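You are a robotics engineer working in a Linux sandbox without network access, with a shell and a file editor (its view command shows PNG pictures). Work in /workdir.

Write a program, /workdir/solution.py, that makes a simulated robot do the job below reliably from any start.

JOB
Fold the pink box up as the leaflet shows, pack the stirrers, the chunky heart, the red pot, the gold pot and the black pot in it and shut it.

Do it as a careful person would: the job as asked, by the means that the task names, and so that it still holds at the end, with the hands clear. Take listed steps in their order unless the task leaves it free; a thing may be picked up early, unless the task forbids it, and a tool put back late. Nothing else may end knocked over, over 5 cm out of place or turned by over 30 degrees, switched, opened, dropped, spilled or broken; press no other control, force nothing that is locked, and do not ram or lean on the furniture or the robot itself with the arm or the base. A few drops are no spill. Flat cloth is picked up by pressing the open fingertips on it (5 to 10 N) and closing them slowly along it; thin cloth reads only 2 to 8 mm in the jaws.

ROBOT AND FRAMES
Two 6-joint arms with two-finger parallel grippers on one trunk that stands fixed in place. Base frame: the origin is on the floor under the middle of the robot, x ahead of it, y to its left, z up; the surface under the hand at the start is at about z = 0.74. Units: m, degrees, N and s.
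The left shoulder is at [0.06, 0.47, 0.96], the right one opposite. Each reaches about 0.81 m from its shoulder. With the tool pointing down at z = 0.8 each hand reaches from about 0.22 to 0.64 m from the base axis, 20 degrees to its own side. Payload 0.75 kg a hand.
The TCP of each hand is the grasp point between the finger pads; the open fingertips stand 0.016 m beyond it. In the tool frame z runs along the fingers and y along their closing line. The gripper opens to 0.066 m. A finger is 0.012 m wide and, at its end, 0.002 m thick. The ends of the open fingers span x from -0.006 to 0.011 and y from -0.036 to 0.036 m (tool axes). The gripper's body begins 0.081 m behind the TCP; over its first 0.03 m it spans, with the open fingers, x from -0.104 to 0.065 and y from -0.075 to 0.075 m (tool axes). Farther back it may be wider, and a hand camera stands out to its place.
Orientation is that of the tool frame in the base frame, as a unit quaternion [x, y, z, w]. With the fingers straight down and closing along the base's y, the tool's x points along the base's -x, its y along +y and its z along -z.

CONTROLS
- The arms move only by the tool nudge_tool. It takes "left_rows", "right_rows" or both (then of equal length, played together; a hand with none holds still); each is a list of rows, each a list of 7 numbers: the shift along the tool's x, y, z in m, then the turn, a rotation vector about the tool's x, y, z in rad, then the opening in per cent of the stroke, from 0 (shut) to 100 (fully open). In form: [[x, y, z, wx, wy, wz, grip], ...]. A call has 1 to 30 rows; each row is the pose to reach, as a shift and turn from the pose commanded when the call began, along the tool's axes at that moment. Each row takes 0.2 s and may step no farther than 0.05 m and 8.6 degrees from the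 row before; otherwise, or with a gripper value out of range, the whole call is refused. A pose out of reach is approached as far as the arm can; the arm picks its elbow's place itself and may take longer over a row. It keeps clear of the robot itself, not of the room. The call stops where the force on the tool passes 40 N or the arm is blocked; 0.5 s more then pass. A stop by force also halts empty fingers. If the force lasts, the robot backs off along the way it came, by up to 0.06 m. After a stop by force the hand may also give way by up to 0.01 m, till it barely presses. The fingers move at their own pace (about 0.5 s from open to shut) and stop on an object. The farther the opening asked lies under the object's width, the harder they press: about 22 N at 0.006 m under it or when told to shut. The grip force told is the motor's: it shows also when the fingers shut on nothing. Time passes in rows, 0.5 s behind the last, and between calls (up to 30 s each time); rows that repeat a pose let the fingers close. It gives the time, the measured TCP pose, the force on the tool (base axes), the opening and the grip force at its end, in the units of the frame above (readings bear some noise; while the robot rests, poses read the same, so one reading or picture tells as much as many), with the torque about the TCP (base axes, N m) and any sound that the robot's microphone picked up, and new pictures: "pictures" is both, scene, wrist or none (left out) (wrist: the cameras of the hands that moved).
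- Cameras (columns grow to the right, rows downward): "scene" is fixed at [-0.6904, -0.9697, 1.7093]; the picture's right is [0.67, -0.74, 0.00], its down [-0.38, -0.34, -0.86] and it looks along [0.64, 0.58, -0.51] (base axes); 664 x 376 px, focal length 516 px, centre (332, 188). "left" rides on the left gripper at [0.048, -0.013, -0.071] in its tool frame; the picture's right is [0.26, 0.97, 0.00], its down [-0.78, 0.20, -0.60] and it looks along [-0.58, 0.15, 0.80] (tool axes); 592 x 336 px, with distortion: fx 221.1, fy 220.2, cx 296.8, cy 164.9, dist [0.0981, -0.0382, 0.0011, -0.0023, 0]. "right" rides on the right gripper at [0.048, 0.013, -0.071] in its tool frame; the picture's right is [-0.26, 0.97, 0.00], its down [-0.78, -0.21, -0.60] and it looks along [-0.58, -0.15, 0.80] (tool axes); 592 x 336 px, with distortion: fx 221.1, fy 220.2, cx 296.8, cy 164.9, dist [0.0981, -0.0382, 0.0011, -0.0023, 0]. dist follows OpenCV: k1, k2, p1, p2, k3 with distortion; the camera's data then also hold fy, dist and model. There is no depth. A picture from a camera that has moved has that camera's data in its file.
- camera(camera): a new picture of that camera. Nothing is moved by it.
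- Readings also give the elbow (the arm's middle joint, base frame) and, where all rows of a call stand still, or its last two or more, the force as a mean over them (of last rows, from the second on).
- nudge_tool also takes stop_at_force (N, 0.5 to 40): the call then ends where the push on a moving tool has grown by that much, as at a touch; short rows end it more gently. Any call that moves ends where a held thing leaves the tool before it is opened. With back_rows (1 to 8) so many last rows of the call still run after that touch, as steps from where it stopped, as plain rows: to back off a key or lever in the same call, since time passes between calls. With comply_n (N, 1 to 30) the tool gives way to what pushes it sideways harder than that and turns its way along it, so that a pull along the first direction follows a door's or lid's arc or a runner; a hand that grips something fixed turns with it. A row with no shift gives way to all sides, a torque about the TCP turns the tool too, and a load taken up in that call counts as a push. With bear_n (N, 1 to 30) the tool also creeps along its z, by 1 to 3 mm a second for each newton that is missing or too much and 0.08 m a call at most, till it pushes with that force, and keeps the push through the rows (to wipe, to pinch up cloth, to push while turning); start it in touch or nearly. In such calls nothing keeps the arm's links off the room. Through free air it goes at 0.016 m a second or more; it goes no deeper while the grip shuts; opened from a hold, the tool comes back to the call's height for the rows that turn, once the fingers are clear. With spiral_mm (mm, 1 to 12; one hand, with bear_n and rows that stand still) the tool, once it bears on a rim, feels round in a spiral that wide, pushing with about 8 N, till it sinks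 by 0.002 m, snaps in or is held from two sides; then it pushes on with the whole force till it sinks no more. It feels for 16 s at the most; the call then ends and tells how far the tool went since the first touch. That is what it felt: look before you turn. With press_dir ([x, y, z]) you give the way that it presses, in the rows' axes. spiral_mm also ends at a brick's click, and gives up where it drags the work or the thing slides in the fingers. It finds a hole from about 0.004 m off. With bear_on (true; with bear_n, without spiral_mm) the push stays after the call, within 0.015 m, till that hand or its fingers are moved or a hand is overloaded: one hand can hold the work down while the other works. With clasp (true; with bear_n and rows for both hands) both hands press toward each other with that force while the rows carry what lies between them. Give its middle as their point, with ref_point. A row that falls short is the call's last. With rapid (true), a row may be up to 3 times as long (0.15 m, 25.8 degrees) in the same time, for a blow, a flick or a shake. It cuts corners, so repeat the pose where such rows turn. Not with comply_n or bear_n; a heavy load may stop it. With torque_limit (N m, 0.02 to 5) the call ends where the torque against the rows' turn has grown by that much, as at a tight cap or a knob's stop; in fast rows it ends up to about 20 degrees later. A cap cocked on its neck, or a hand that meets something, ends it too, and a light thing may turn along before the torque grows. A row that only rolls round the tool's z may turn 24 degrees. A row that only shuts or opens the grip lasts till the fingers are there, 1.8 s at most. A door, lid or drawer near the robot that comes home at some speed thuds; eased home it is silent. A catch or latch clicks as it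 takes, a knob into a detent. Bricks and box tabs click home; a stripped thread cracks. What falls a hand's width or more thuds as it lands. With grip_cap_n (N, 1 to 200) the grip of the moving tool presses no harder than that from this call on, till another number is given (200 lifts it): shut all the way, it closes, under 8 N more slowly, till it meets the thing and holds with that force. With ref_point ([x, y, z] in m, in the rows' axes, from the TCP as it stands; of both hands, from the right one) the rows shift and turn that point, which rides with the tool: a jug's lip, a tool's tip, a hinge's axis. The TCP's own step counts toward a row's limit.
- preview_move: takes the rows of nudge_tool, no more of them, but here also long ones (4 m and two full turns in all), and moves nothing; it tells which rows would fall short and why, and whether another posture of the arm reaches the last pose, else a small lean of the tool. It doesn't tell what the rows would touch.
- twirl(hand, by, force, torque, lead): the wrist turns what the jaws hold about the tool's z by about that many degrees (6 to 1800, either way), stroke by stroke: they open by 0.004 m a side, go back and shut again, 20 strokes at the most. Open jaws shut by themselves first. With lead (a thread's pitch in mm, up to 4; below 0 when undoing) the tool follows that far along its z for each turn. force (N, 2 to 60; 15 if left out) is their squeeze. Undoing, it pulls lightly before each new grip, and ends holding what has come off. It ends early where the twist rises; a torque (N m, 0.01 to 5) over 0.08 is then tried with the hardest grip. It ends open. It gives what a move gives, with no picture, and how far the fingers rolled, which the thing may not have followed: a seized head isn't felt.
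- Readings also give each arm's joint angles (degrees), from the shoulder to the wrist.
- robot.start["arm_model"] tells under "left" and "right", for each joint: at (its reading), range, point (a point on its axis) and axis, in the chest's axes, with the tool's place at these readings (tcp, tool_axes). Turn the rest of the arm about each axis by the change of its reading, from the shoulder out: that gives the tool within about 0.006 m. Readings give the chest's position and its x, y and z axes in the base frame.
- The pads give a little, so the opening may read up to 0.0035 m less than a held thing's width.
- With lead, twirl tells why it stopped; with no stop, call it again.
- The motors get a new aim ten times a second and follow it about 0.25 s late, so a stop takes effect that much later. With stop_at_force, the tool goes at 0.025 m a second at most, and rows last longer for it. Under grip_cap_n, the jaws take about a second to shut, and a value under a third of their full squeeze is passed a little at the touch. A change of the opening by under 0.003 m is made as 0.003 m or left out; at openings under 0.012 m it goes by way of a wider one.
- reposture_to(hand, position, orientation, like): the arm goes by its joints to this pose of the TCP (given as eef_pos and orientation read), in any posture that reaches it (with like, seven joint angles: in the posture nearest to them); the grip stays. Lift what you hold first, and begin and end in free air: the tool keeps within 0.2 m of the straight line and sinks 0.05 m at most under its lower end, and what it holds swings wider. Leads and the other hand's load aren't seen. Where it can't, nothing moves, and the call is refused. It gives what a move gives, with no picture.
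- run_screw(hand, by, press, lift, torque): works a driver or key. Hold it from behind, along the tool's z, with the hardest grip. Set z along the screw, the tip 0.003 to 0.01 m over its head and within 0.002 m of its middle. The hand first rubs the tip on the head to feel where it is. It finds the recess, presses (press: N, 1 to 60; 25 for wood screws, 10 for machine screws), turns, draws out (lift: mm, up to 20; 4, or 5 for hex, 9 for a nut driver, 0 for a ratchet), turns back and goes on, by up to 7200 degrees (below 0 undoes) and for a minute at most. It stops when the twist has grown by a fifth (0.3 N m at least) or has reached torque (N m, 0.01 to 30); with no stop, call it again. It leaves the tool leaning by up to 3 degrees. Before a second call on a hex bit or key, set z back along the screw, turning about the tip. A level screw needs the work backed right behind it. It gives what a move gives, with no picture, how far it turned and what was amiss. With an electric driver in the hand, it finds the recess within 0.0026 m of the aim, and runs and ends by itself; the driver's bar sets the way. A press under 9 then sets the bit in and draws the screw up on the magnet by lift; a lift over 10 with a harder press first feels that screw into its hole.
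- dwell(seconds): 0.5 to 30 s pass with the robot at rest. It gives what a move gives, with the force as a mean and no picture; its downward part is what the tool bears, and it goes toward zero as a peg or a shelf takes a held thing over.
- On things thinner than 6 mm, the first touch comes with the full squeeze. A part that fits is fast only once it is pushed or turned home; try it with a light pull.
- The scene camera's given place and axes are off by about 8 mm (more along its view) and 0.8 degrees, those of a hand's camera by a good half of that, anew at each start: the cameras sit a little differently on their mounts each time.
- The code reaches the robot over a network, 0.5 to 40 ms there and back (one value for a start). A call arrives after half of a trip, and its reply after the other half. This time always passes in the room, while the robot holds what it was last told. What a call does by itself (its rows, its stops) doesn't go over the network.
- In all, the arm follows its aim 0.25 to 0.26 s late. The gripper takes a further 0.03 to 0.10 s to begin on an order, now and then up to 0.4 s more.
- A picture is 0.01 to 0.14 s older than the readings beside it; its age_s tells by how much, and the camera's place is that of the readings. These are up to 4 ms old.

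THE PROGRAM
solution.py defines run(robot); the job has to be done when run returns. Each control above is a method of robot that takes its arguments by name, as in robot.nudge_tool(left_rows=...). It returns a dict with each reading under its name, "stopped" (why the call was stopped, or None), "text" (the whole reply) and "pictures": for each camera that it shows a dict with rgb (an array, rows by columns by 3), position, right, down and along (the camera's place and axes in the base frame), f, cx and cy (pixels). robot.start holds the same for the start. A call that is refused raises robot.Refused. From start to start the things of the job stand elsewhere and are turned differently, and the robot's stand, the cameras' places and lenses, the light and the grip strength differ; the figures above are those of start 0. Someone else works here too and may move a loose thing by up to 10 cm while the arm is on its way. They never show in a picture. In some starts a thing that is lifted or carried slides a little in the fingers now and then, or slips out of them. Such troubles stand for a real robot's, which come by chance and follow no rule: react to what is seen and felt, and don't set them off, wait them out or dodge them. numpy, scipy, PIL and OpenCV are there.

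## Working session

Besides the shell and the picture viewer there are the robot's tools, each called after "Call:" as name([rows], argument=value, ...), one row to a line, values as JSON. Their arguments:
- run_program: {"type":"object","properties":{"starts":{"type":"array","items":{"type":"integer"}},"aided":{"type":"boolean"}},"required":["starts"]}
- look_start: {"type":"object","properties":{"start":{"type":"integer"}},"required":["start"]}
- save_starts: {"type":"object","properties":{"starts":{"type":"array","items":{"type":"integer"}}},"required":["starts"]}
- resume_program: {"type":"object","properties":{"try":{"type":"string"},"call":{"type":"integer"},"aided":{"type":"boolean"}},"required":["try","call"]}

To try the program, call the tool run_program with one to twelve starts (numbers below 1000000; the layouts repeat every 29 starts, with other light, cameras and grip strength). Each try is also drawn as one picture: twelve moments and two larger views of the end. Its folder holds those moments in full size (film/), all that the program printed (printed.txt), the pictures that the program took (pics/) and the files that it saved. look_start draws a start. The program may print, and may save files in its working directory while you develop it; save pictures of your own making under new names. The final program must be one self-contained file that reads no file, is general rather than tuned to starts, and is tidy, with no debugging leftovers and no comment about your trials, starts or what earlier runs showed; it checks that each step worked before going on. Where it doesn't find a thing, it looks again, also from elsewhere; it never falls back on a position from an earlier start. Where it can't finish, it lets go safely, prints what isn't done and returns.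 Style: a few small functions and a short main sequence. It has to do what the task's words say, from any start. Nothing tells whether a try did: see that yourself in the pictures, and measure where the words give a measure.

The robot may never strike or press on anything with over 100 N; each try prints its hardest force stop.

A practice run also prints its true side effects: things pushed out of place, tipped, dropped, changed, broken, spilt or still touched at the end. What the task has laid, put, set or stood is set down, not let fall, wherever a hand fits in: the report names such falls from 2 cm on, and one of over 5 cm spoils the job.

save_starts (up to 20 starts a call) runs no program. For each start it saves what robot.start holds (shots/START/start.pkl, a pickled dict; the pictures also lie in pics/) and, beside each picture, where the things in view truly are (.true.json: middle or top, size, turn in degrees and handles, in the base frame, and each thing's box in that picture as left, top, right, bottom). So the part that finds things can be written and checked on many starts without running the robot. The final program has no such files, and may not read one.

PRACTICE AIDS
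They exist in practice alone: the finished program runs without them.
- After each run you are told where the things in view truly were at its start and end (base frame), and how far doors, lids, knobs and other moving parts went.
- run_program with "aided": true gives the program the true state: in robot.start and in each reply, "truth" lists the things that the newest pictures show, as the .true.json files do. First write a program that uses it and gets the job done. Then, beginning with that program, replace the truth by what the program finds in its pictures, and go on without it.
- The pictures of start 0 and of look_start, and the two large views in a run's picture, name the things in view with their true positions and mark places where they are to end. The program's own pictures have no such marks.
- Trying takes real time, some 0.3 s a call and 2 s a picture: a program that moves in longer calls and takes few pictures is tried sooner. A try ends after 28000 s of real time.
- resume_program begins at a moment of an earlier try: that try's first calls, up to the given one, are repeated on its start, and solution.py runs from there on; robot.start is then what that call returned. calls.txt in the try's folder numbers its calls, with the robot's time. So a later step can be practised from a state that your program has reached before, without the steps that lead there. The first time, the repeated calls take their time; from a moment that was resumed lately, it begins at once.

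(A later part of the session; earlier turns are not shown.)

```bash
cd /workdir; ls; cat build.sh; wc -l src/*.py
```

```text
__pycache__
base_torque.py
build.sh
clear.py
dev.py
fit0.py
fit1.py
fit2.py
fit3.py
fit4.py
fit5.py
fit6.py
fit7.py
hist.py
last.sh
mont.py
pics
runs
shots
solution.py
src
start0
tmp
#!/bin/bash
# usage: build.sh exp [resume-state]
cd /workdir
{ for f in $(cat src/ORDER); do cat src/$f.py; done; cat src/$1.py; if [ -n "$2" ]; then echo "RESUME='/workdir/runs/$2.pkl'"; else echo "RESUME=None"; fi; } > solution.py
python3 -m py_compile solution.py
  202 src/arm.py
   70 src/base.py
  193 src/calib.py
   25 src/cam.py
   13 src/common.py
   81 src/devrun.py
   37 src/e1.py
   34 src/e10.py
   18 src/e11.py
   15 src/e12.py
   35 src/e13.py
   39 src/e14.py
   19 src/e15.py
   27 src/e16.py
   18 src/e17.py
    5 src/e18.py
   16 src/e19.py
   28 src/e2.py
    7 src/e3.py
   29 src/e4.py
   18 src/e5.py
   21 src/e6.py
   22 src/e7.py
   23 src/e8.py
   14 src/e9.py
  155 src/fold.py
   19 src/hands.py
 1183 total
```

```bash
cd /workdir; cat src/base.py src/cam.py src/arm.py
```

```text
import time, pickle
import cv2
import numpy as np
from scipy import ndimage
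from scipy.spatial.transform import Rotation as Rot

HANDS = ("left", "right")
SIGN = {"left": -1.0, "right": 1.0}
TABLE = 0.74
UPPER, FORE, HAND = np.hypot(0.0594, 0.3), 0.3, 0.2
UPPER_LEAN = np.arctan2(0.0594, 0.3)
TOOL0 = np.array([[0, 0, 1.0], [0, 1, 0], [-1, 0, 0]])
LIMITS = np.radians([[-175, 175], [-104, 70], [2, 178], [-168, 168], [-105, 126], [-168, 168]])

def rx(a):
    c, s = np.cos(a), np.sin(a)
    return np.array([[1, 0, 0], [0, c, -s], [0, s, c]])
def ry(a):
    c, s = np.cos(a), np.sin(a)
    return np.array([[c, 0, s], [0, 1, 0], [-s, 0, c]])
def rz(a):
    c, s = np.cos(a), np.sin(a)
    return np.array([[c, -s, 0], [s, c, 0], [0, 0, 1]])
def unit(v):
    v = np.asarray(v, float)
    return v / np.linalg.norm(v)
def pose(R=np.eye(3), p=(0, 0, 0)):
    T = np.eye(4)
    T[:3, :3], T[:3, 3] = R, p
    return T
def inv(T):
    return pose(T[:3, :3].T, -T[:3, :3].T @ T[:3, 3])
def apply(T, pts):
    return np.asarray(pts, float) @ T[:3, :3].T + T[:3, 3]
def rotvec(R):
    return Rot.from_matrix(R).as_rotvec()
def rotmat(v):
    return cv2.Rodrigues(np.asarray(v, float))[0]
def shoulder(hand):
    return np.array([0.06, -0.47 * SIGN[hand], 0.96])

def fk(hand, q):
    s = SIGN[hand]
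    R = rz(s * q[0])
    elbow = shoulder(hand) + R @ ry(q[1] + UPPER_LEAN)[:, 2] * UPPER
    R = R @ ry(q[1] + q[2] - np.pi / 2)
    wrist = elbow + R[:, 0] * FORE
    R = R @ rx(s * q[3]) @ ry(q[4]) @ rx(s * q[5])
    return pose(R @ TOOL0, wrist + R[:, 0] * HAND)

def ik(hand, T, near=None):
    s = SIGN[hand]
    w = T[:3, 3] - HAND * T[:3, 2] - shoulder(hand)
    d = np.linalg.norm(w)
    if d > UPPER + FORE - 1e-4:
        return None
    yaw = np.arctan2(w[1], w[0])
    line = np.arctan2(np.hypot(w[0], w[1]), w[2])
    q2 = line - np.arccos((UPPER**2 + d * d - FORE**2) / (2 * UPPER * d)) - UPPER_LEAN
    fore = line + np.arccos((FORE**2 + d * d - UPPER**2) / (2 * FORE * d))
    M = (rz(yaw) @ ry(fore - np.pi / 2)).T @ T[:3, :3] @ TOOL0.T
    q4, q5, q6 = np.arctan2(M[1, 0], -M[2, 0]), np.arccos(np.clip(M[0, 0], -1, 1)), np.arctan2(M[0, 1], M[0, 2])
    return np.array([s * yaw, q2, fore - q2, s * q4, q5, s * q6])

def joints(reply, hand):
    return np.radians(np.delete(reply[hand + "_joint angles"], 2))

def down(yaw=0.0, pitch=0.0, roll=0.0):
    """tool down, tool -x toward azimuth yaw; pitch tilts the fingers toward that azimuth"""
    return rz(np.radians(yaw)) @ ry(-np.radians(pitch)) @ rx(np.radians(roll)) @ np.diag([-1.0, 1, -1])

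def cam_pose(pic):
    R = np.column_stack([pic["right"], pic["down"], pic["along"]])
    u, _, vt = np.linalg.svd(R)
    return pose(u @ vt, pic["position"])

def project(pic, pts):
    """Pixels of points given in the camera's frame."""
    z = np.maximum(pts[..., 2], 1e-4)
    x, y = pts[..., 0] / z, pts[..., 1] / z
    if "dist" in pic:
        k1, k2, p1, p2, k3 = pic["dist"]
        r2 = np.minimum(x * x + y * y, 2.6)
        k = 1 + r2 * (k1 + r2 * (k2 + r2 * k3))
        x, y = x * k + 2 * p1 * x * y + p2 * (r2 + 2 * x * x), y * k + p1 * (r2 + 2 * y * y) + 2 * p2 * x * y
    return np.stack([pic["f"] * x + pic["cx"], pic.get("fy", pic["f"]) * y + pic["cy"]], -1)

def top_view(pic, T, xs, ys, z=0.0):
    """The picture resampled on the plane z of the frame in which the camera has the pose T."""
    X, Y = np.meshgrid(xs, ys)
    pts = apply(inv(T), np.stack([X, Y, np.full_like(X, z)], -1))
    uv = project(pic, pts).astype(np.float32)
    h, w = pic["rgb"].shape[:2]
    ok = (pts[..., 2] > 0.02) & (uv[..., 0] > 1) & (uv[..., 0] < w - 2) & (uv[..., 1] > 1) & (uv[..., 1] < h - 2)
    return cv2.remap(pic["rgb"], uv[..., 0], uv[..., 1], cv2.INTER_LINEAR), ok

# ---------------------------------------------------------------- arms
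STROKE = 0.066
TIP = np.array([0.004, 0.0, 0.016])
COMPLIANCE = np.array([0.007, 0.0038, 0.0044, 0.025, 0.027, 0.05])
FRICTION = np.radians([0.27, 0.53, 0.46, 0.15, 0.15, 0.3])

class Trouble(Exception):
    """A step that cannot be carried out."""

def twist(x):
    return pose(rotmat(x[:3]), x[3:6])

def blend(A, B, t):
    return pose(A[:3, :3] @ rotmat(t * rotvec(A[:3, :3].T @ B[:3, :3])), A[:3, 3] + t * (B[:3, 3] - A[:3, 3]))

def apart(A, B):
    return np.linalg.norm(A[:3, 3] - B[:3, 3]), np.linalg.norm(rotvec(A[:3, :3].T @ B[:3, :3]))

def subdivide(ways, step, turn):
    """Marks (leg, fraction) that cut lists of poses into steps of at most the given length and turn."""
    marks = []
    for i, legs in enumerate(zip(*[zip(way, way[1:]) for way in ways])):
        n = int(max(max(d / step, a / turn) for d, a in (apart(*leg) for leg in legs))) + 1
        marks += [(i, (k + 1) / n) for k in range(n)]
    return marks

def read_pose(reply, hand):
    return pose(Rot.from_quat(reply[hand + "_orientation"]).as_matrix(), reply[hand + "_eef_pos"])

def leverage(hand, q):
    """How far the weight of the arm acts from the shoulder, the elbow and the wrist."""
    fore = np.sin(q[1] + q[2])
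    wrist = fore * np.cos(q[4]) + np.cos(q[1] + q[2]) * np.sin(q[4]) * np.cos(q[3])
    return np.array([0, 0.5 * np.sin(q[1] + UPPER_LEAN) + 0.5 * fore - 0.8, fore - 0.9, 0, wrist, 0])

def droop(q):
    """How far the soft joints hang below their command."""
    fore, back = np.sin(q[1] + q[2]), np.cos(q[1] + q[2])
    hand = fore * np.cos(q[4]) + back * np.sin(q[4]) * np.cos(q[3])
    return np.radians([0, 0.78 * np.sin(q[1] + UPPER_LEAN) + 0.62 * fore + 0.18 * hand, 0.69 * fore,
                       -0.7 * fore * np.sin(q[4]) * np.sin(q[3]), 0.33 * (fore * np.cos(q[3]) * np.cos(q[4]) + back * np.sin(q[4])), 0])

def give(hand, q, force):
    """How far the command has to lead the joints for the fingertips to push with a force."""
    if not force.any():
        return 0.0
    tip = apply(fk(hand, q), TIP)
    return COMPLIANCE * [(apply(fk(hand, q + 1e-6 * e), TIP) - tip) @ force * 1e6 for e in np.eye(6)]

def true_joints(hand, q, error):
    return q + error[:6] + np.array([0, error[6], error[7], 0, error[8], 0]) * leverage(hand, q)

class Arm:
    """One arm: its calibration, its last command and its last reading."""

    def __init__(self, hand, start):
        self.hand = hand
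        self.error = np.zeros(15)
        self.mount = inv(read_pose(start, hand)) @ cam_pose(start["pictures"][hand])
        self.grip, self.bias, self.push = STROKE, np.zeros(6), np.zeros(3)
        self.note(start)
        self.restart()

    def note(self, reply):
        self.read, self.q = read_pose(reply, self.hand), joints(reply, self.hand)
        self.gap, self.squeeze = reply[self.hand + "_finger_gap"], reply[self.hand + "_gripper_force"]
        self.force = np.array(reply[self.hand + "_contact_force"])

    def restart(self):
        """The command has been set to the measured pose."""
        self.cmd, self.aim, self.aim_q, self.lead = self.read, self.tool(), self.q, np.zeros(6)

    def correction(self, q, error=None):
        return fk(self.hand, true_joints(self.hand, q, self.error if error is None else error)) @ inv(fk(self.hand, q))

    def tool(self):
        return self.correction(self.q) @ self.read

    def motors(self, T):
        q = ik(self.hand, T)
        if q is not None:
            q = q - (true_joints(self.hand, q - self.error[:6], self.error) - q + self.error[:6])
        return q

    def reaches(self, T, margin=0.04):
        q = self.motors(T)
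        return q is not None and bool(np.all(q > LIMITS[:, 0] + margin) and np.all(q < LIMITS[:, 1] - margin)) and q[2] > 0.3 and q[4] > 0.12

    def commands(self, path, push=None):
        """Commanded poses for a path of true poses, leading each joint by its friction and load."""
        out, before = [], self.push
        self.push = before if push is None else np.array(push, float)
        for i, T in enumerate(path):
            q = self.motors(T)
            if not self.reaches(T, 0.0):
                raise Trouble(f"the {self.hand} arm does not reach {T[:3, 3].round(3)}")
            self.lead = np.clip(self.lead + (q - self.aim_q) / np.radians(0.15), -1, 1)
            self.aim, self.aim_q = T, q
            force = before + (self.push - before) * (i + 1) / len(path)
            out.append(fk(self.hand, q + self.lead * FRICTION - droop(q) - self.bias + give(self.hand, q, force)))
        return out

class Rig:
    """The robot with both arms."""

    def __init__(self, robot):
        self.robot = robot
        self.reply = robot.start
        self.left, self.right = self.arms = [Arm(hand, robot.start) for hand in HANDS]

    def call(self, name, **args):
        self.reply = getattr(self.robot, name)(**args)
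        for arm in self.arms:
            if arm.hand + "_eef_pos" in self.reply:
                arm.note(self.reply)
        return self.reply

    def send(self, plans, **options):
        """Plays equally long lists of (commanded pose, opening), one per arm; tells whether they ran to their end."""
        ways = {arm: [arm.cmd] + [T for T, _ in plan] for arm, plan in plans.items()}
        marks = subdivide(ways.values(), 0.048, 0.145)
        plans = {arm: [(blend(ways[arm][i], plan[i][0], t), plan[i][1]) for i, t in marks] for arm, plan in plans.items()}
        count = len(marks)
        for first in range(0, count, 30):
            args = {}
            for arm, plan in plans.items():
                part = plan[first:first + 30]
                steps = [(inv(arm.cmd) @ T, gap) for T, gap in part]
                args[arm.hand + "_rows"] = [[*map(float, D[:3, 3]), *map(float, rotvec(D[:3, :3])), float(np.clip(100 * gap / STROKE, 0, 100))] for D, gap in steps]
                arm.cmd, arm.grip = part[-1]
            reply = self.call("nudge_tool", **args, **options)
            if reply["stopped"] or "out of reach" in reply["text"]:
                for arm in plans:
                    arm.restart()
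                return False
        return True

    def move(self, paths, speed=0.03, gaps={}, pushes={}, **options):
        """Leads the arms through their lists of true poses, at most `speed` metres a row.

        An arm's opening is one value or one for each pose; its push grows evenly to the given force."""
        legs = max(len(p) for p in paths.values())
        ways = {arm: [arm.aim] + list(p) + list(p[-1:]) * (legs - len(p)) for arm, p in paths.items()}
        marks = subdivide(ways.values(), min(speed, 0.034), min(0.115, 8 * speed))
        plans = {}
        for arm, w in ways.items():
            gap = gaps.get(arm, arm.grip)
            openings = np.interp([i + t for i, t in marks], range(legs + 1), [arm.grip, *gap] if np.ndim(gap) else [gap] * (legs + 1))
            plans[arm] = list(zip(arm.commands([blend(w[i], w[i + 1], t) for i, t in marks], pushes.get(arm)), openings))
        return self.send(plans, **options)

    def go(self, arm, *poses, gap=None, push=None, **options):
        return self.move({arm: poses}, gaps={} if gap is None else {arm: gap}, pushes={arm: push}, **options)

    def swing(self, arm, T, **options):
        """Goes to a pose in free air, with the wrist rolling the way that its stop allows."""
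        roll = arm.motors(T)[5] - arm.aim_q[5]
        start = arm.aim @ pose(rz(SIGN[arm.hand] * roll))
        return self.go(arm, *[blend(start, T, t) @ pose(rz(SIGN[arm.hand] * roll * (t - 1))) for t in np.linspace(0, 1, 7)[1:]], **options)

    def press(self, arm, force):
        return self.go(arm, arm.aim, arm.aim, push=force)

    def settle(self, *arms):
        """In free air: learns how far the joints rest from their aim and takes that out."""
        for arm in arms:
            miss = arm.q - arm.aim_q
            arm.bias = np.clip(arm.bias + 0.8 * miss, -0.02, 0.02)
            arm.lead = np.clip(arm.lead - miss / np.radians(0.1), -1, 1)
        self.move({arm: [arm.aim] for arm in arms})

    def jump(self, arm, T):
        """Goes to a pose in free air by the joints, which also makes the command known exactly."""
        q = arm.motors(T)
        arm.cmd = fk(arm.hand, q - droop(q))
        self.call("reposture_to", hand=arm.hand, position=arm.cmd[:3, 3].tolist(), orientation=Rot.from_matrix(arm.cmd[:3, :3]).as_quat().tolist(), like=np.degrees(np.insert(q, 2, 0)).tolist())
        arm.aim, arm.aim_q, arm.lead = T, q, np.zeros(6)

    def look(self, source):
        """A picture with the pose of its camera as the motors tell it."""
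        pic = self.call("camera", camera=getattr(source, "hand", source))["pictures"][getattr(source, "hand", source)]
        return View(pic, source if isinstance(source, Arm) else None)

class View:
    def __init__(self, pic, arm):
        self.pic, self.arm, self.told = pic, arm, cam_pose(pic)
        self.q = None if arm is None else arm.q
        self.gap = None if arm is None else arm.gap
        rgb = pic["rgb"].astype(np.float32)
        self.red, self.value = rgb[..., 0] - rgb[..., 1], rgb.max(2)

    def camera(self, error=None):
        if self.arm is None:
            return self.told @ twist(SCENE_ERROR if error is None else error)
        error = self.arm.error if error is None else error
        return self.arm.correction(self.q, error) @ self.told @ twist(error[9:])

    def pixels(self, T, pts):
        return project(self.pic, apply(inv(T), pts))

SCENE_ERROR = np.zeros(6)
```

```bash
cd /workdir; cat src/hands.py src/fold.py src/devrun.py src/common.py; cat src/e17.py src/e18.py src/e19.py
```

```text
# ---------------------------------------------------------------- hand poses
def hand_at(frame, tip, pointing, closing, offset=0.0):
    """The tool pose that puts a fingertip, `offset` along the closing line from the middle, on a point of the frame."""
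    z = unit(pointing)
    y = unit(closing - z * np.dot(closing, z))
    R = np.column_stack([np.cross(y, z), y, z])
    return frame @ pose(R, np.asarray(tip, float) - R @ (TIP + [0, offset, 0]))

def slant(toward, degrees):
    """Down, leaning so that the tip goes toward a level direction."""
    a = np.radians(degrees)
    return np.sin(a) * unit([toward[0], toward[1], 0]) + [0, 0, -np.cos(a)]

def raised(T, height):
    return pose(T[:3, :3], T[:3, 3] + [0, 0, height])

def tip_of(arm, frame, offset=0.0):
    return apply(inv(frame) @ arm.tool(), TIP + [0, offset, 0])

# ---------------------------------------------------------------- folding
X, Y, Z = np.eye(3)

def hinge_frame(box, x, y, inward):
    """A frame on a crease of the flat blank whose x axis points from the flap to the panel that carries it."""
    return box @ pose(rz(np.arctan2(inward[1], inward[0])), [x, y, 0])

def shifted(T, shift):
    return pose(T[:3, :3], T[:3, 3] + shift)

def carry(rig, box, goal, s):
    """Slides the box by one of its side walls."""
    arm, T = rig.right, hand_at(np.eye(4), [s * 0.101, 0.03, 0.026], slant(-s * X, 8), X)
    rig.swing(arm, raised(box @ T, 0.07), gap=0.05)
    rig.go(arm, box @ T)
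    rig.go(arm, arm.aim, gap=0.0, grip_cap_n=200)
    rig.go(arm, *[blend(box, goal, t) @ T for t in np.linspace(0.2, 1, 5)], goal @ T, speed=0.015)
    rig.go(arm, arm.aim, gap=0.03)
    rig.go(arm, raised(arm.aim, 0.07))

class Straddle:
    """The right hand astride a flap: one finger stands on the panel beside the crease, the other beyond the flap's edge."""

    def __init__(self, rig, frame, side, width):
        self.rig, self.arm, self.frame, self.side, self.width, self.floor = rig, rig.right, frame, side, width, CARD

    def at(self, inside, lean, gap, above=0.0):
        tip = [inside, 0, self.floor + above + 0.002 * np.sin(np.radians(max(lean, 0)))]
        return hand_at(self.frame, tip, slant(X, -lean), self.side * X, self.side * gap / 2)

    def show(self, tag):
        arm, g = self.arm, self.side * self.arm.gap / 2
        tru(self.rig, f"{tag} B{(tip_of(arm,self.frame,-g)*1e3).round(1)[[0,2]]} A{(tip_of(arm,self.frame,g)*1e3).round(1)[[0,2]]} gap {arm.gap} {arm.squeeze} F {np.linalg.norm(arm.force):.0f}")

    def seat(self, rest, press, squeeze):
        rig, arm, lean = self.rig, self.arm, -2.5 if rest < 4 else -1.0
        self.reach = self.width * np.cos(np.radians(rest))
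        self.inside = min(0.009, (STROKE - self.reach) * 0.55)
        wide = min(STROKE, self.reach + 0.019)
        rig.go(arm, self.at(self.inside, lean, wide, 0.06), self.at(self.inside, lean, wide, 0.012), gap=wide)
        rig.go(arm, self.at(self.inside, lean, wide), speed=0.006, push=-5 * Z)
        self.floor = tip_of(arm, self.frame, self.side * wide / 2)[2]
        rig.go(arm, self.at(self.inside, lean, wide), self.at(self.inside, lean, wide), push=-press * Z)
        gaps = np.linspace(wide, self.reach + self.inside - 0.002, 4)[1:]
        rig.go(arm, *[self.at(self.inside, lean, gap) for gap in gaps], gap=gaps, grip_cap_n=squeeze)
        rig.go(arm, arm.aim, gap=self.reach - 0.006); self.show("shut")

    def stroke(self, rest, top):
        """Rolls the hand about the standing finger, so that the other one lifts the flap's edge by friction."""
        rig, arm = self.rig, self.arm
        self.seat(rest, 25, 10)
        for lean in np.arange(12, top + 1, 8):
            grip = arm.gap - 0.008
            rig.go(arm, self.at(self.inside + 0.002, lean, arm.gap), gap=grip, speed=0.006, push=arm.push * (0.8 if np.linalg.norm(arm.force) > 31 else 1))
            if arm.squeeze < 4:
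                break
        if arm.squeeze > 0.5:
            rig.call("dwell", seconds=7); self.show(f"held {lean}")
        self.leave(lean, min(STROKE, arm.gap + 0.018))

    def pinch(self, rest, lean):
        """Shuts the fingers on a flap that is well up, bends it over and holds it till the crease has set."""
        rig, arm = self.rig, self.arm
        self.seat(rest, 20, 10)
        gaps = np.linspace(arm.gap, 0.004, 8)[1:]
        rig.go(arm, *[self.at(self.inside * (0.2 + 0.8 * g / gaps[0]), -1, g) for g in gaps], gap=[*(gaps[:-1] - 0.004), 0], speed=0.006, grip_cap_n=18)
        rig.go(arm, arm.aim, push=-6 * Z); self.show("closed")
        if arm.gap > 0.014:
            return self.leave(0, arm.gap + 0.01)
        rig.call("dwell", seconds=3)
        rig.go(arm, self.at(0.006, 0, 0.04, 0.002), self.at(0.006, 0, 0.04, 0.011), gap=[0.04, 0.04], push=0 * Z)
        rig.go(arm, *[self.at(0.001 + g / 8, 0, g, 0.011) for g in (0.03, 0.02, 0.01, 0.003)], gap=[0.03, 0.02, 0.01, 0], grip_cap_n=200); self.show("again")
        held = hand_at(np.eye(4), [0, 0, 0.011], -Z, self.side * X)
        hinge = self.frame @ pose(p=[tip_of(arm, self.frame)[0], 0, self.floor - CARD / 2])
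        rig.go(arm, *[hinge @ pose(ry(np.radians(a))) @ held for a in np.linspace(0, lean, 6)], speed=0.008, push=-3 * Z); self.show("top")
        rig.call("dwell", seconds=9); self.show("held")
        rig.go(arm, hinge @ pose(ry(0.4)) @ held, hinge @ held, speed=0.012, push=0 * Z)
        rig.go(arm, arm.aim, gap=0.04)
        rig.go(arm, raised(arm.aim, 0.08))

    def leave(self, lean, gap):
        self.rig.go(self.arm, self.at(self.inside, lean, gap, 0.002), gap=gap, push=0 * Z)
        self.rig.go(self.arm, self.at(self.inside, 0, gap, 0.07))

def pin(rig, arm, box, spot, toward, lean, force):
    """Holds the box down with the fingertips."""
    def at(height):
        return hand_at(box, [*spot, height], slant(toward, lean), -Y)
    rig.swing(arm, at(0.09), gap=0)
    rig.go(arm, at(0.015))
    rig.go(arm, at(CARD), speed=0.006, push=-5 * Z)
    rig.go(arm, *[at(tip_of(arm, box)[2])] * 2, push=-force * Z)

def unpin(rig, arm):
    rig.go(arm, raised(arm.aim, 0.003), push=0 * Z)
    rig.go(arm, raised(arm.aim, 0.09))

def fold_ear(rig, box, sx, sy, wall, rest, top):
    """Pinches an ear from above and swings it about its crease."""
    arm = rig.right
    hinge = box @ pose(p=[sx * 0.0965, sy * 0.0832, 0])
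    def at(angle, side, wall=90.0, height=0.028):
        out = sx * 0.04 * np.cos(np.radians(wall))
        return hand_at(hinge @ pose(rz(sx * sy * np.radians(angle)), [out, 0, 0]), [0, sy * 0.034, height], -Z, side * X)
    side = min((1, -1), key=lambda side: abs(arm.motors(at((rest + top) / 2, side))[5]))
    above = at(rest, side, wall, 0.085)
    rig.swing(arm, above, gap=0.034)
    rig.go(arm, at(rest, side, wall))
    rig.go(arm, at(rest, side, 88), gap=0, grip_cap_n=200); tru(rig, f"gripped {arm.gap}")
    rig.go(arm, *[at(a, side, 88) for a in np.linspace(rest, top, 13)], speed=0.012)
    rig.call("dwell", seconds=8); tru(rig, "held")
    rig.go(arm, *[at(a, side, 88) for a in np.linspace(top, 0.6 * top, 5)[1:]])
    rig.go(arm, at(0.6 * top, side, wall), gap=0.02)
    rig.go(arm, raised(arm.aim, 0.06))

def raise_front(rig, box):
    """The left hand slips a finger under the lifted inner wall and pushes the front wall upright."""
    arm, wide = rig.left, STROKE
    def at(y, z, lean=38):
        return hand_at(box, [0, y, z], slant(Y, lean), -Y, wide / 2)
    rig.go(arm, at(-0.215, 0.1), at(-0.215, 0.012), gap=wide)
    rig.go(arm, at(-0.212, 0.004), at(-0.18, 0.004), speed=0.006); tru(rig, f"under {tip_of(arm, box, wide / 2)}")
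    for y, z in ((-0.165, 0.025), (-0.14, 0.035), (-0.115, 0.038), (-0.1, 0.04), (-0.088, 0.04), (-0.082, 0.04)):
        rig.go(arm, at(y, z), speed=0.002); tru(rig, f"up {tip_of(arm, box, wide / 2)}")
    rig.call("dwell", seconds=8); tru(rig, f"held {tip_of(arm, box, wide / 2)}")
    shot(rig, "scene")
    rig.go(arm, at(-0.12, 0.04), at(-0.19, 0.06), at(-0.2, 0.13))

def roll_inner(rig, box):
    """The left hand's leading finger lays the inner wall over and down while the other backs the front wall; a pinch clicks the tabs home."""
    arm = rig.left
    def at(u, z, lean, gap):
        return hand_at(box, [0.02, u / 1000 - 0.0865, z / 1000], slant(Y, lean), -Y, -gap / 2000)
    rig.swing(arm, at(-75, 140, 15, 60), gap=0.06)
    rig.go(arm, at(-75, 78, 15, 60), at(-45, 84, 15, 60))
    for u, z, lean, gap in ((-14, 94, 15, 60), (5, 94, 15, 60), (22, 88, 15, 60), (37, 76, 15, 60), (46, 58, 15, 60), (46, 42, 15, 58), (43, 32, 15, 52), (36, 26, 12, 42), (24, 24, 8, 28), (12, 24, 0, 15)):
        rig.go(arm, at(u, z, lean, gap), gap=[gap / 1000], speed=0.0015); tru(rig, f"{u} {z} {(tip_of(arm, box, -arm.gap / 2)[1:] * 1e3 + [86.5, 0]).round()} {arm.gap} {arm.squeeze} {arm.force}")
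    rig.go(arm, at(8, 24, 0, 9), gap=0, grip_cap_n=20); tru(rig, f"pinched {arm.gap} {arm.squeeze}")
    for push in (10, 20, 26, 30):
        rig.go(arm, *[at(8, tip_of(arm, box)[2] * 1e3, 0, 9)] * 8, push=-push * Z); tru(rig, f"push {push} {tip_of(arm, box)[2]:.4f} {arm.force}")
    rig.go(arm, *[at(8, tip_of(arm, box)[2] * 1e3, 0, 9)] * 2, push=0 * Z)
    shot(rig, "scene")
    rig.go(arm, arm.aim, gap=0.035); tru(rig, "open")
    rig.go(arm, raised(arm.aim, 0.1))

def hold_side(rig, box, wall):
    """The right hand takes the near side wall, sets it upright and presses the box down by it."""
    arm = rig.right
    def at(angle, height):
        return hand_at(box @ pose(ry(np.radians(90 - angle)), [0.0965, 0, 0]), [0, 0.025, height], slant(-Y, 20), -X)
    rig.swing(arm, at(wall, 0.1), gap=0.04)
    rig.go(arm, at(wall, 0.022))
    rig.go(arm, at(wall, 0.022), gap=0, grip_cap_n=200)
    rig.go(arm, at(92, 0.022), at(92, 0.022), push=-15 * Z, speed=0.01); tru(rig, f"holds {arm.gap} {arm.force}")

# ---------------------------------------------------------------- DEV
import os, traceback
LOGF = []
def log(*a):
    LOGF.append(" ".join(str(x) for x in a))
np.set_printoptions(precision=4, suppress=True, linewidth=200)
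class Proxy:
    def __init__(s, robot, n=0):
        s.robot, s.n, s.start, s.Refused, s.last, s.hist = robot, n, robot.start, robot.Refused, robot.start, []
    def __getattr__(s, name):
        def f(**kw):
            s.n += 1
            r = s.last = getattr(s.robot, name)(**kw)
            if r.get("stopped"): log("STOP", s.n, r["stopped"][:150])
            for l in r["text"].split("\n"):
                if any(w in l for w in ("sound", "click", "thud", "heard", "short", "clear")): log("  !", s.n, l[:200])
            s.hist.append((s.n, name, {k: v for k, v in r.items() if k != "pictures"}))
            return r
        return f
TRUTH = {}
def tru(rig, tag=""):
    t = rig.robot.last.get("truth") or []
    TRUTH.update({x["name"].replace("pink box ", ""): x for x in t})
    short = lambda n: "".join(w[0] for w in n.split()[2:]).upper() if len(n.split()) > 3 else n.split()[-1]
    b = TRUTH.get("pink box")
    log(f"[{rig.robot.n}]", tag, b and f"({b['centre'][0]*1e3:.0f} {b['centre'][1]*1e3:.0f} {b['yaw']:.0f} t{b['tilt']})", " ".join(f"{short(x['name'])}={x['now']:.0f}" for x in sorted(t, key=lambda x: x["name"]) if "now" in x and abs(x["now"]) > 1.5))
MIDS = {"pink box": (0, 0), "right side": (122.2, 0), "left side": (-122.2, 0), "front wall": (0, -112), "back wall": (0, 112), "lid": (0, 219), "inner wall": (0, -169), "wall top": (0, -141),
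        "right front ear": (122.9, -113), "left front ear": (-122.9, -113), "right back ear": (122.9, 113), "left back ear": (-122.9, 113)}
def true_box(rig):
    t = {x["name"].replace("pink box ", ""): x for x in rig.robot.last.get("truth") or []}
    b = t.get("pink box") or TRUTH["pink box"]
    ks = [k for k in MIDS if k in t and abs(t[k]["centre"][2] - 0.7412) < 0.002]
    if len(ks) < 4: return flat(*b["centre"][:2], np.radians(b["yaw"]))
    A = np.array([MIDS[k] for k in ks]) / 1e3; B = np.array([t[k]["centre"][:2] for k in ks])
    a, bb = (A - A.mean(0)) @ [1, 1j], (B - B.mean(0)) @ [1, 1j]
    yaw = np.angle((bb * a.conj()).sum())
    return flat(*(B.mean(0) - rz(yaw)[:2, :2] @ A.mean(0)), yaw)
def ang(name): return TRUTH[name]["now"]
TRACK = []
_send = Rig.send
def _send_logged(rig, plans, **o):
    ok = _send(rig, plans, **o)
    if ok:
        for a in plans: TRACK.append((a.hand, ik(a.hand, a.cmd), a.q, a.lead.copy(), a.force, a.tool()[2, 3]))
    return ok
Rig.send = _send_logged

SHOTS = []
def shot(rig, source, tag=""):
    v = rig.look(source)
    t = {x["name"].replace("pink box ", ""): x for x in rig.robot.last.get("truth") or []}
    TRUTH.update(t)
    SHOTS.append(dict(tag=tag, n=rig.robot.n, pic=v.pic, cam=v.camera(), truth=dict(TRUTH), seen=list(t), box=true_box(rig), tools=[(a.tool(), a.gap) for a in rig.arms], hand=getattr(source, "hand", source)))
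    return v
def snapshot(rig, name, **state):
    robot, rig.robot = rig.robot, None
    pickle.dump((robot.n, rig, SCENE_ERROR, TRUTH, state), open(f"state_{name}.pkl", "wb"))
    rig.robot = robot
    log("SNAP", name, robot.n)
def run(robot):
    import sys, types
    mod = sys.modules.setdefault(Arm.__module__, types.ModuleType(Arm.__module__))
    for k, v in list(globals().items()):
        if isinstance(v, type): setattr(mod, k, v)
    t0 = time.time()
    robot = Proxy(robot)
    try:
        if RESUME:
            robot.n, rig, SCENE_ERROR[:], t, state = pickle.load(open(RESUME, "rb"))
            TRUTH.update(t)
            rig.robot = robot
            for a in rig.arms: a.__dict__.setdefault('push', np.zeros(3))
        else:
            rig, state = Rig(robot), {}
        experiment(rig, **state)
    except Exception:
        log(traceback.format_exc()); print(traceback.format_exc()[-600:])
    log("real", round(time.time() - t0), "cpu", round(time.process_time()))
    open("log.txt", "w").write("\n".join(LOGF) + "\n")
    pickle.dump(robot.hist, open("hist.pkl", "wb")); pickle.dump(SHOTS, open("shots.pkl", "wb")); pickle.dump(TRACK, open("track.pkl", "wb"))
FLAPS={'left side':(-0.0965,0.04,X,1,0.0512),'right side':(0.0965,0.0,-X,-1,0.0512),'left lid wing':(-0.0924,0.24,X,1,0.0428),'right lid wing':(0.0924,0.22,-X,-1,0.0428),'lid flap':(0.0,0.3005,-Y,1,0.0435),'inner wall':(0,-0.1444,Y,-1,0.0494)}
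def flap(rig,box,name,goal,lean=51):
    x,y,inw,side,width=FLAPS[name]; R=rig.right
    for i in range(6):
        S=Straddle(rig,hinge_frame(box,x,y,inw),side,width)
        rig.swing(R,S.at(0.008,0,STROKE,0.09),gap=STROKE)
        shot(rig,R,name); box=true_box(rig); rest=ang(name)+(ang('wall top') if name=='inner wall' else 0); tru(rig,f'== {name}')
        if rest>goal: return box
        S=Straddle(rig,hinge_frame(box,x,y,inw),side,width)
        S.pinch(rest,lean) if rest>32 else S.stroke(rest,28 if name=='inner wall' else 44)
    raise Trouble(name)
def see(rig,tag=''):
    shot(rig,rig.right,tag); shot(rig,'scene',tag); tru(rig,tag); return true_box(rig)
def experiment(rig, box=None):
    L,R=rig.arms
    for sx,sy in ((-1,1),(-1,-1),(1,-1),(1,1)):
        n='left' if sx<0 else 'right'
        if sy*sx<0:
            if sx>0: unpin(rig,L)
            pin(rig,L,box,(-sx*0.075,-0.183),Y,35,12); tru(rig,f'pinned {L.force}')
        fold_ear(rig,box,sx,sy,ang(n+' side'),0,148)
        box=see(rig,'ear')
    unpin(rig,L); rig.go(L,PARK['left'])
    snapshot(rig,'ears',box=box)
    box=flap(rig,box,'inner wall',7)
    snapshot(rig,'inner',box=box)
    rig.go(R,raised(R.aim,0.05))
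    pin(rig,R,box,(0,0.03),-Y,25,22)
    raise_front(rig,box)
    unpin(rig,R); box=see(rig,'front')
    snapshot(rig,'front',box=box)
def experiment(rig, box=None):
    L,R=rig.arms
    roll_inner(rig,box)
    rig.go(R,R.aim,gap=0.03,push=0*Z); unpin(rig,R); shot(rig,L); box=see(rig,'rolled')
    snapshot(rig,'rolled',box=box)
def experiment(rig, box=None):
    L,R=rig.arms
    x,y,inw,side,width=FLAPS['inner wall']
    for cap,ins in ((10,0.002),(13,0.005)):
        S=Straddle(rig,hinge_frame(box,x,y,inw),side,width)
        rig.swing(R,S.at(0.008,0,STROKE,0.09),gap=STROKE)
        shot(rig,R); box=true_box(rig); rest=ang('wall top')+ang('inner wall')
        S=Straddle(rig,hinge_frame(box,x,y,inw),side,width)
        S.seat(rest,27,cap)
        for lean in (12,20,26,30,34,38,42,46):
            rig.go(R,S.at(S.inside+ins,lean,R.gap),gap=R.gap-0.008,speed=0.006)
            F=hinge_frame(true_box(rig),x,y,inw); a,b=np.radians([ang('wall top'),ang('wall top')+ang('inner wall')])
            E=np.array([6.9-6.9*np.cos(a)-49.4*np.cos(b),1.2+6.9*np.sin(a)+49.4*np.sin(b)])
            log(lean,'A',(tip_of(R,F,side*R.gap/2)*1e3).round(1),'B',(tip_of(R,F,-side*R.gap/2)*1e3).round(1),'E',E.round(1),R.gap,R.squeeze,R.force,ang('wall top'),ang('inner wall'))
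            if R.squeeze<2: break
        S.leave(lean,STROKE)
```

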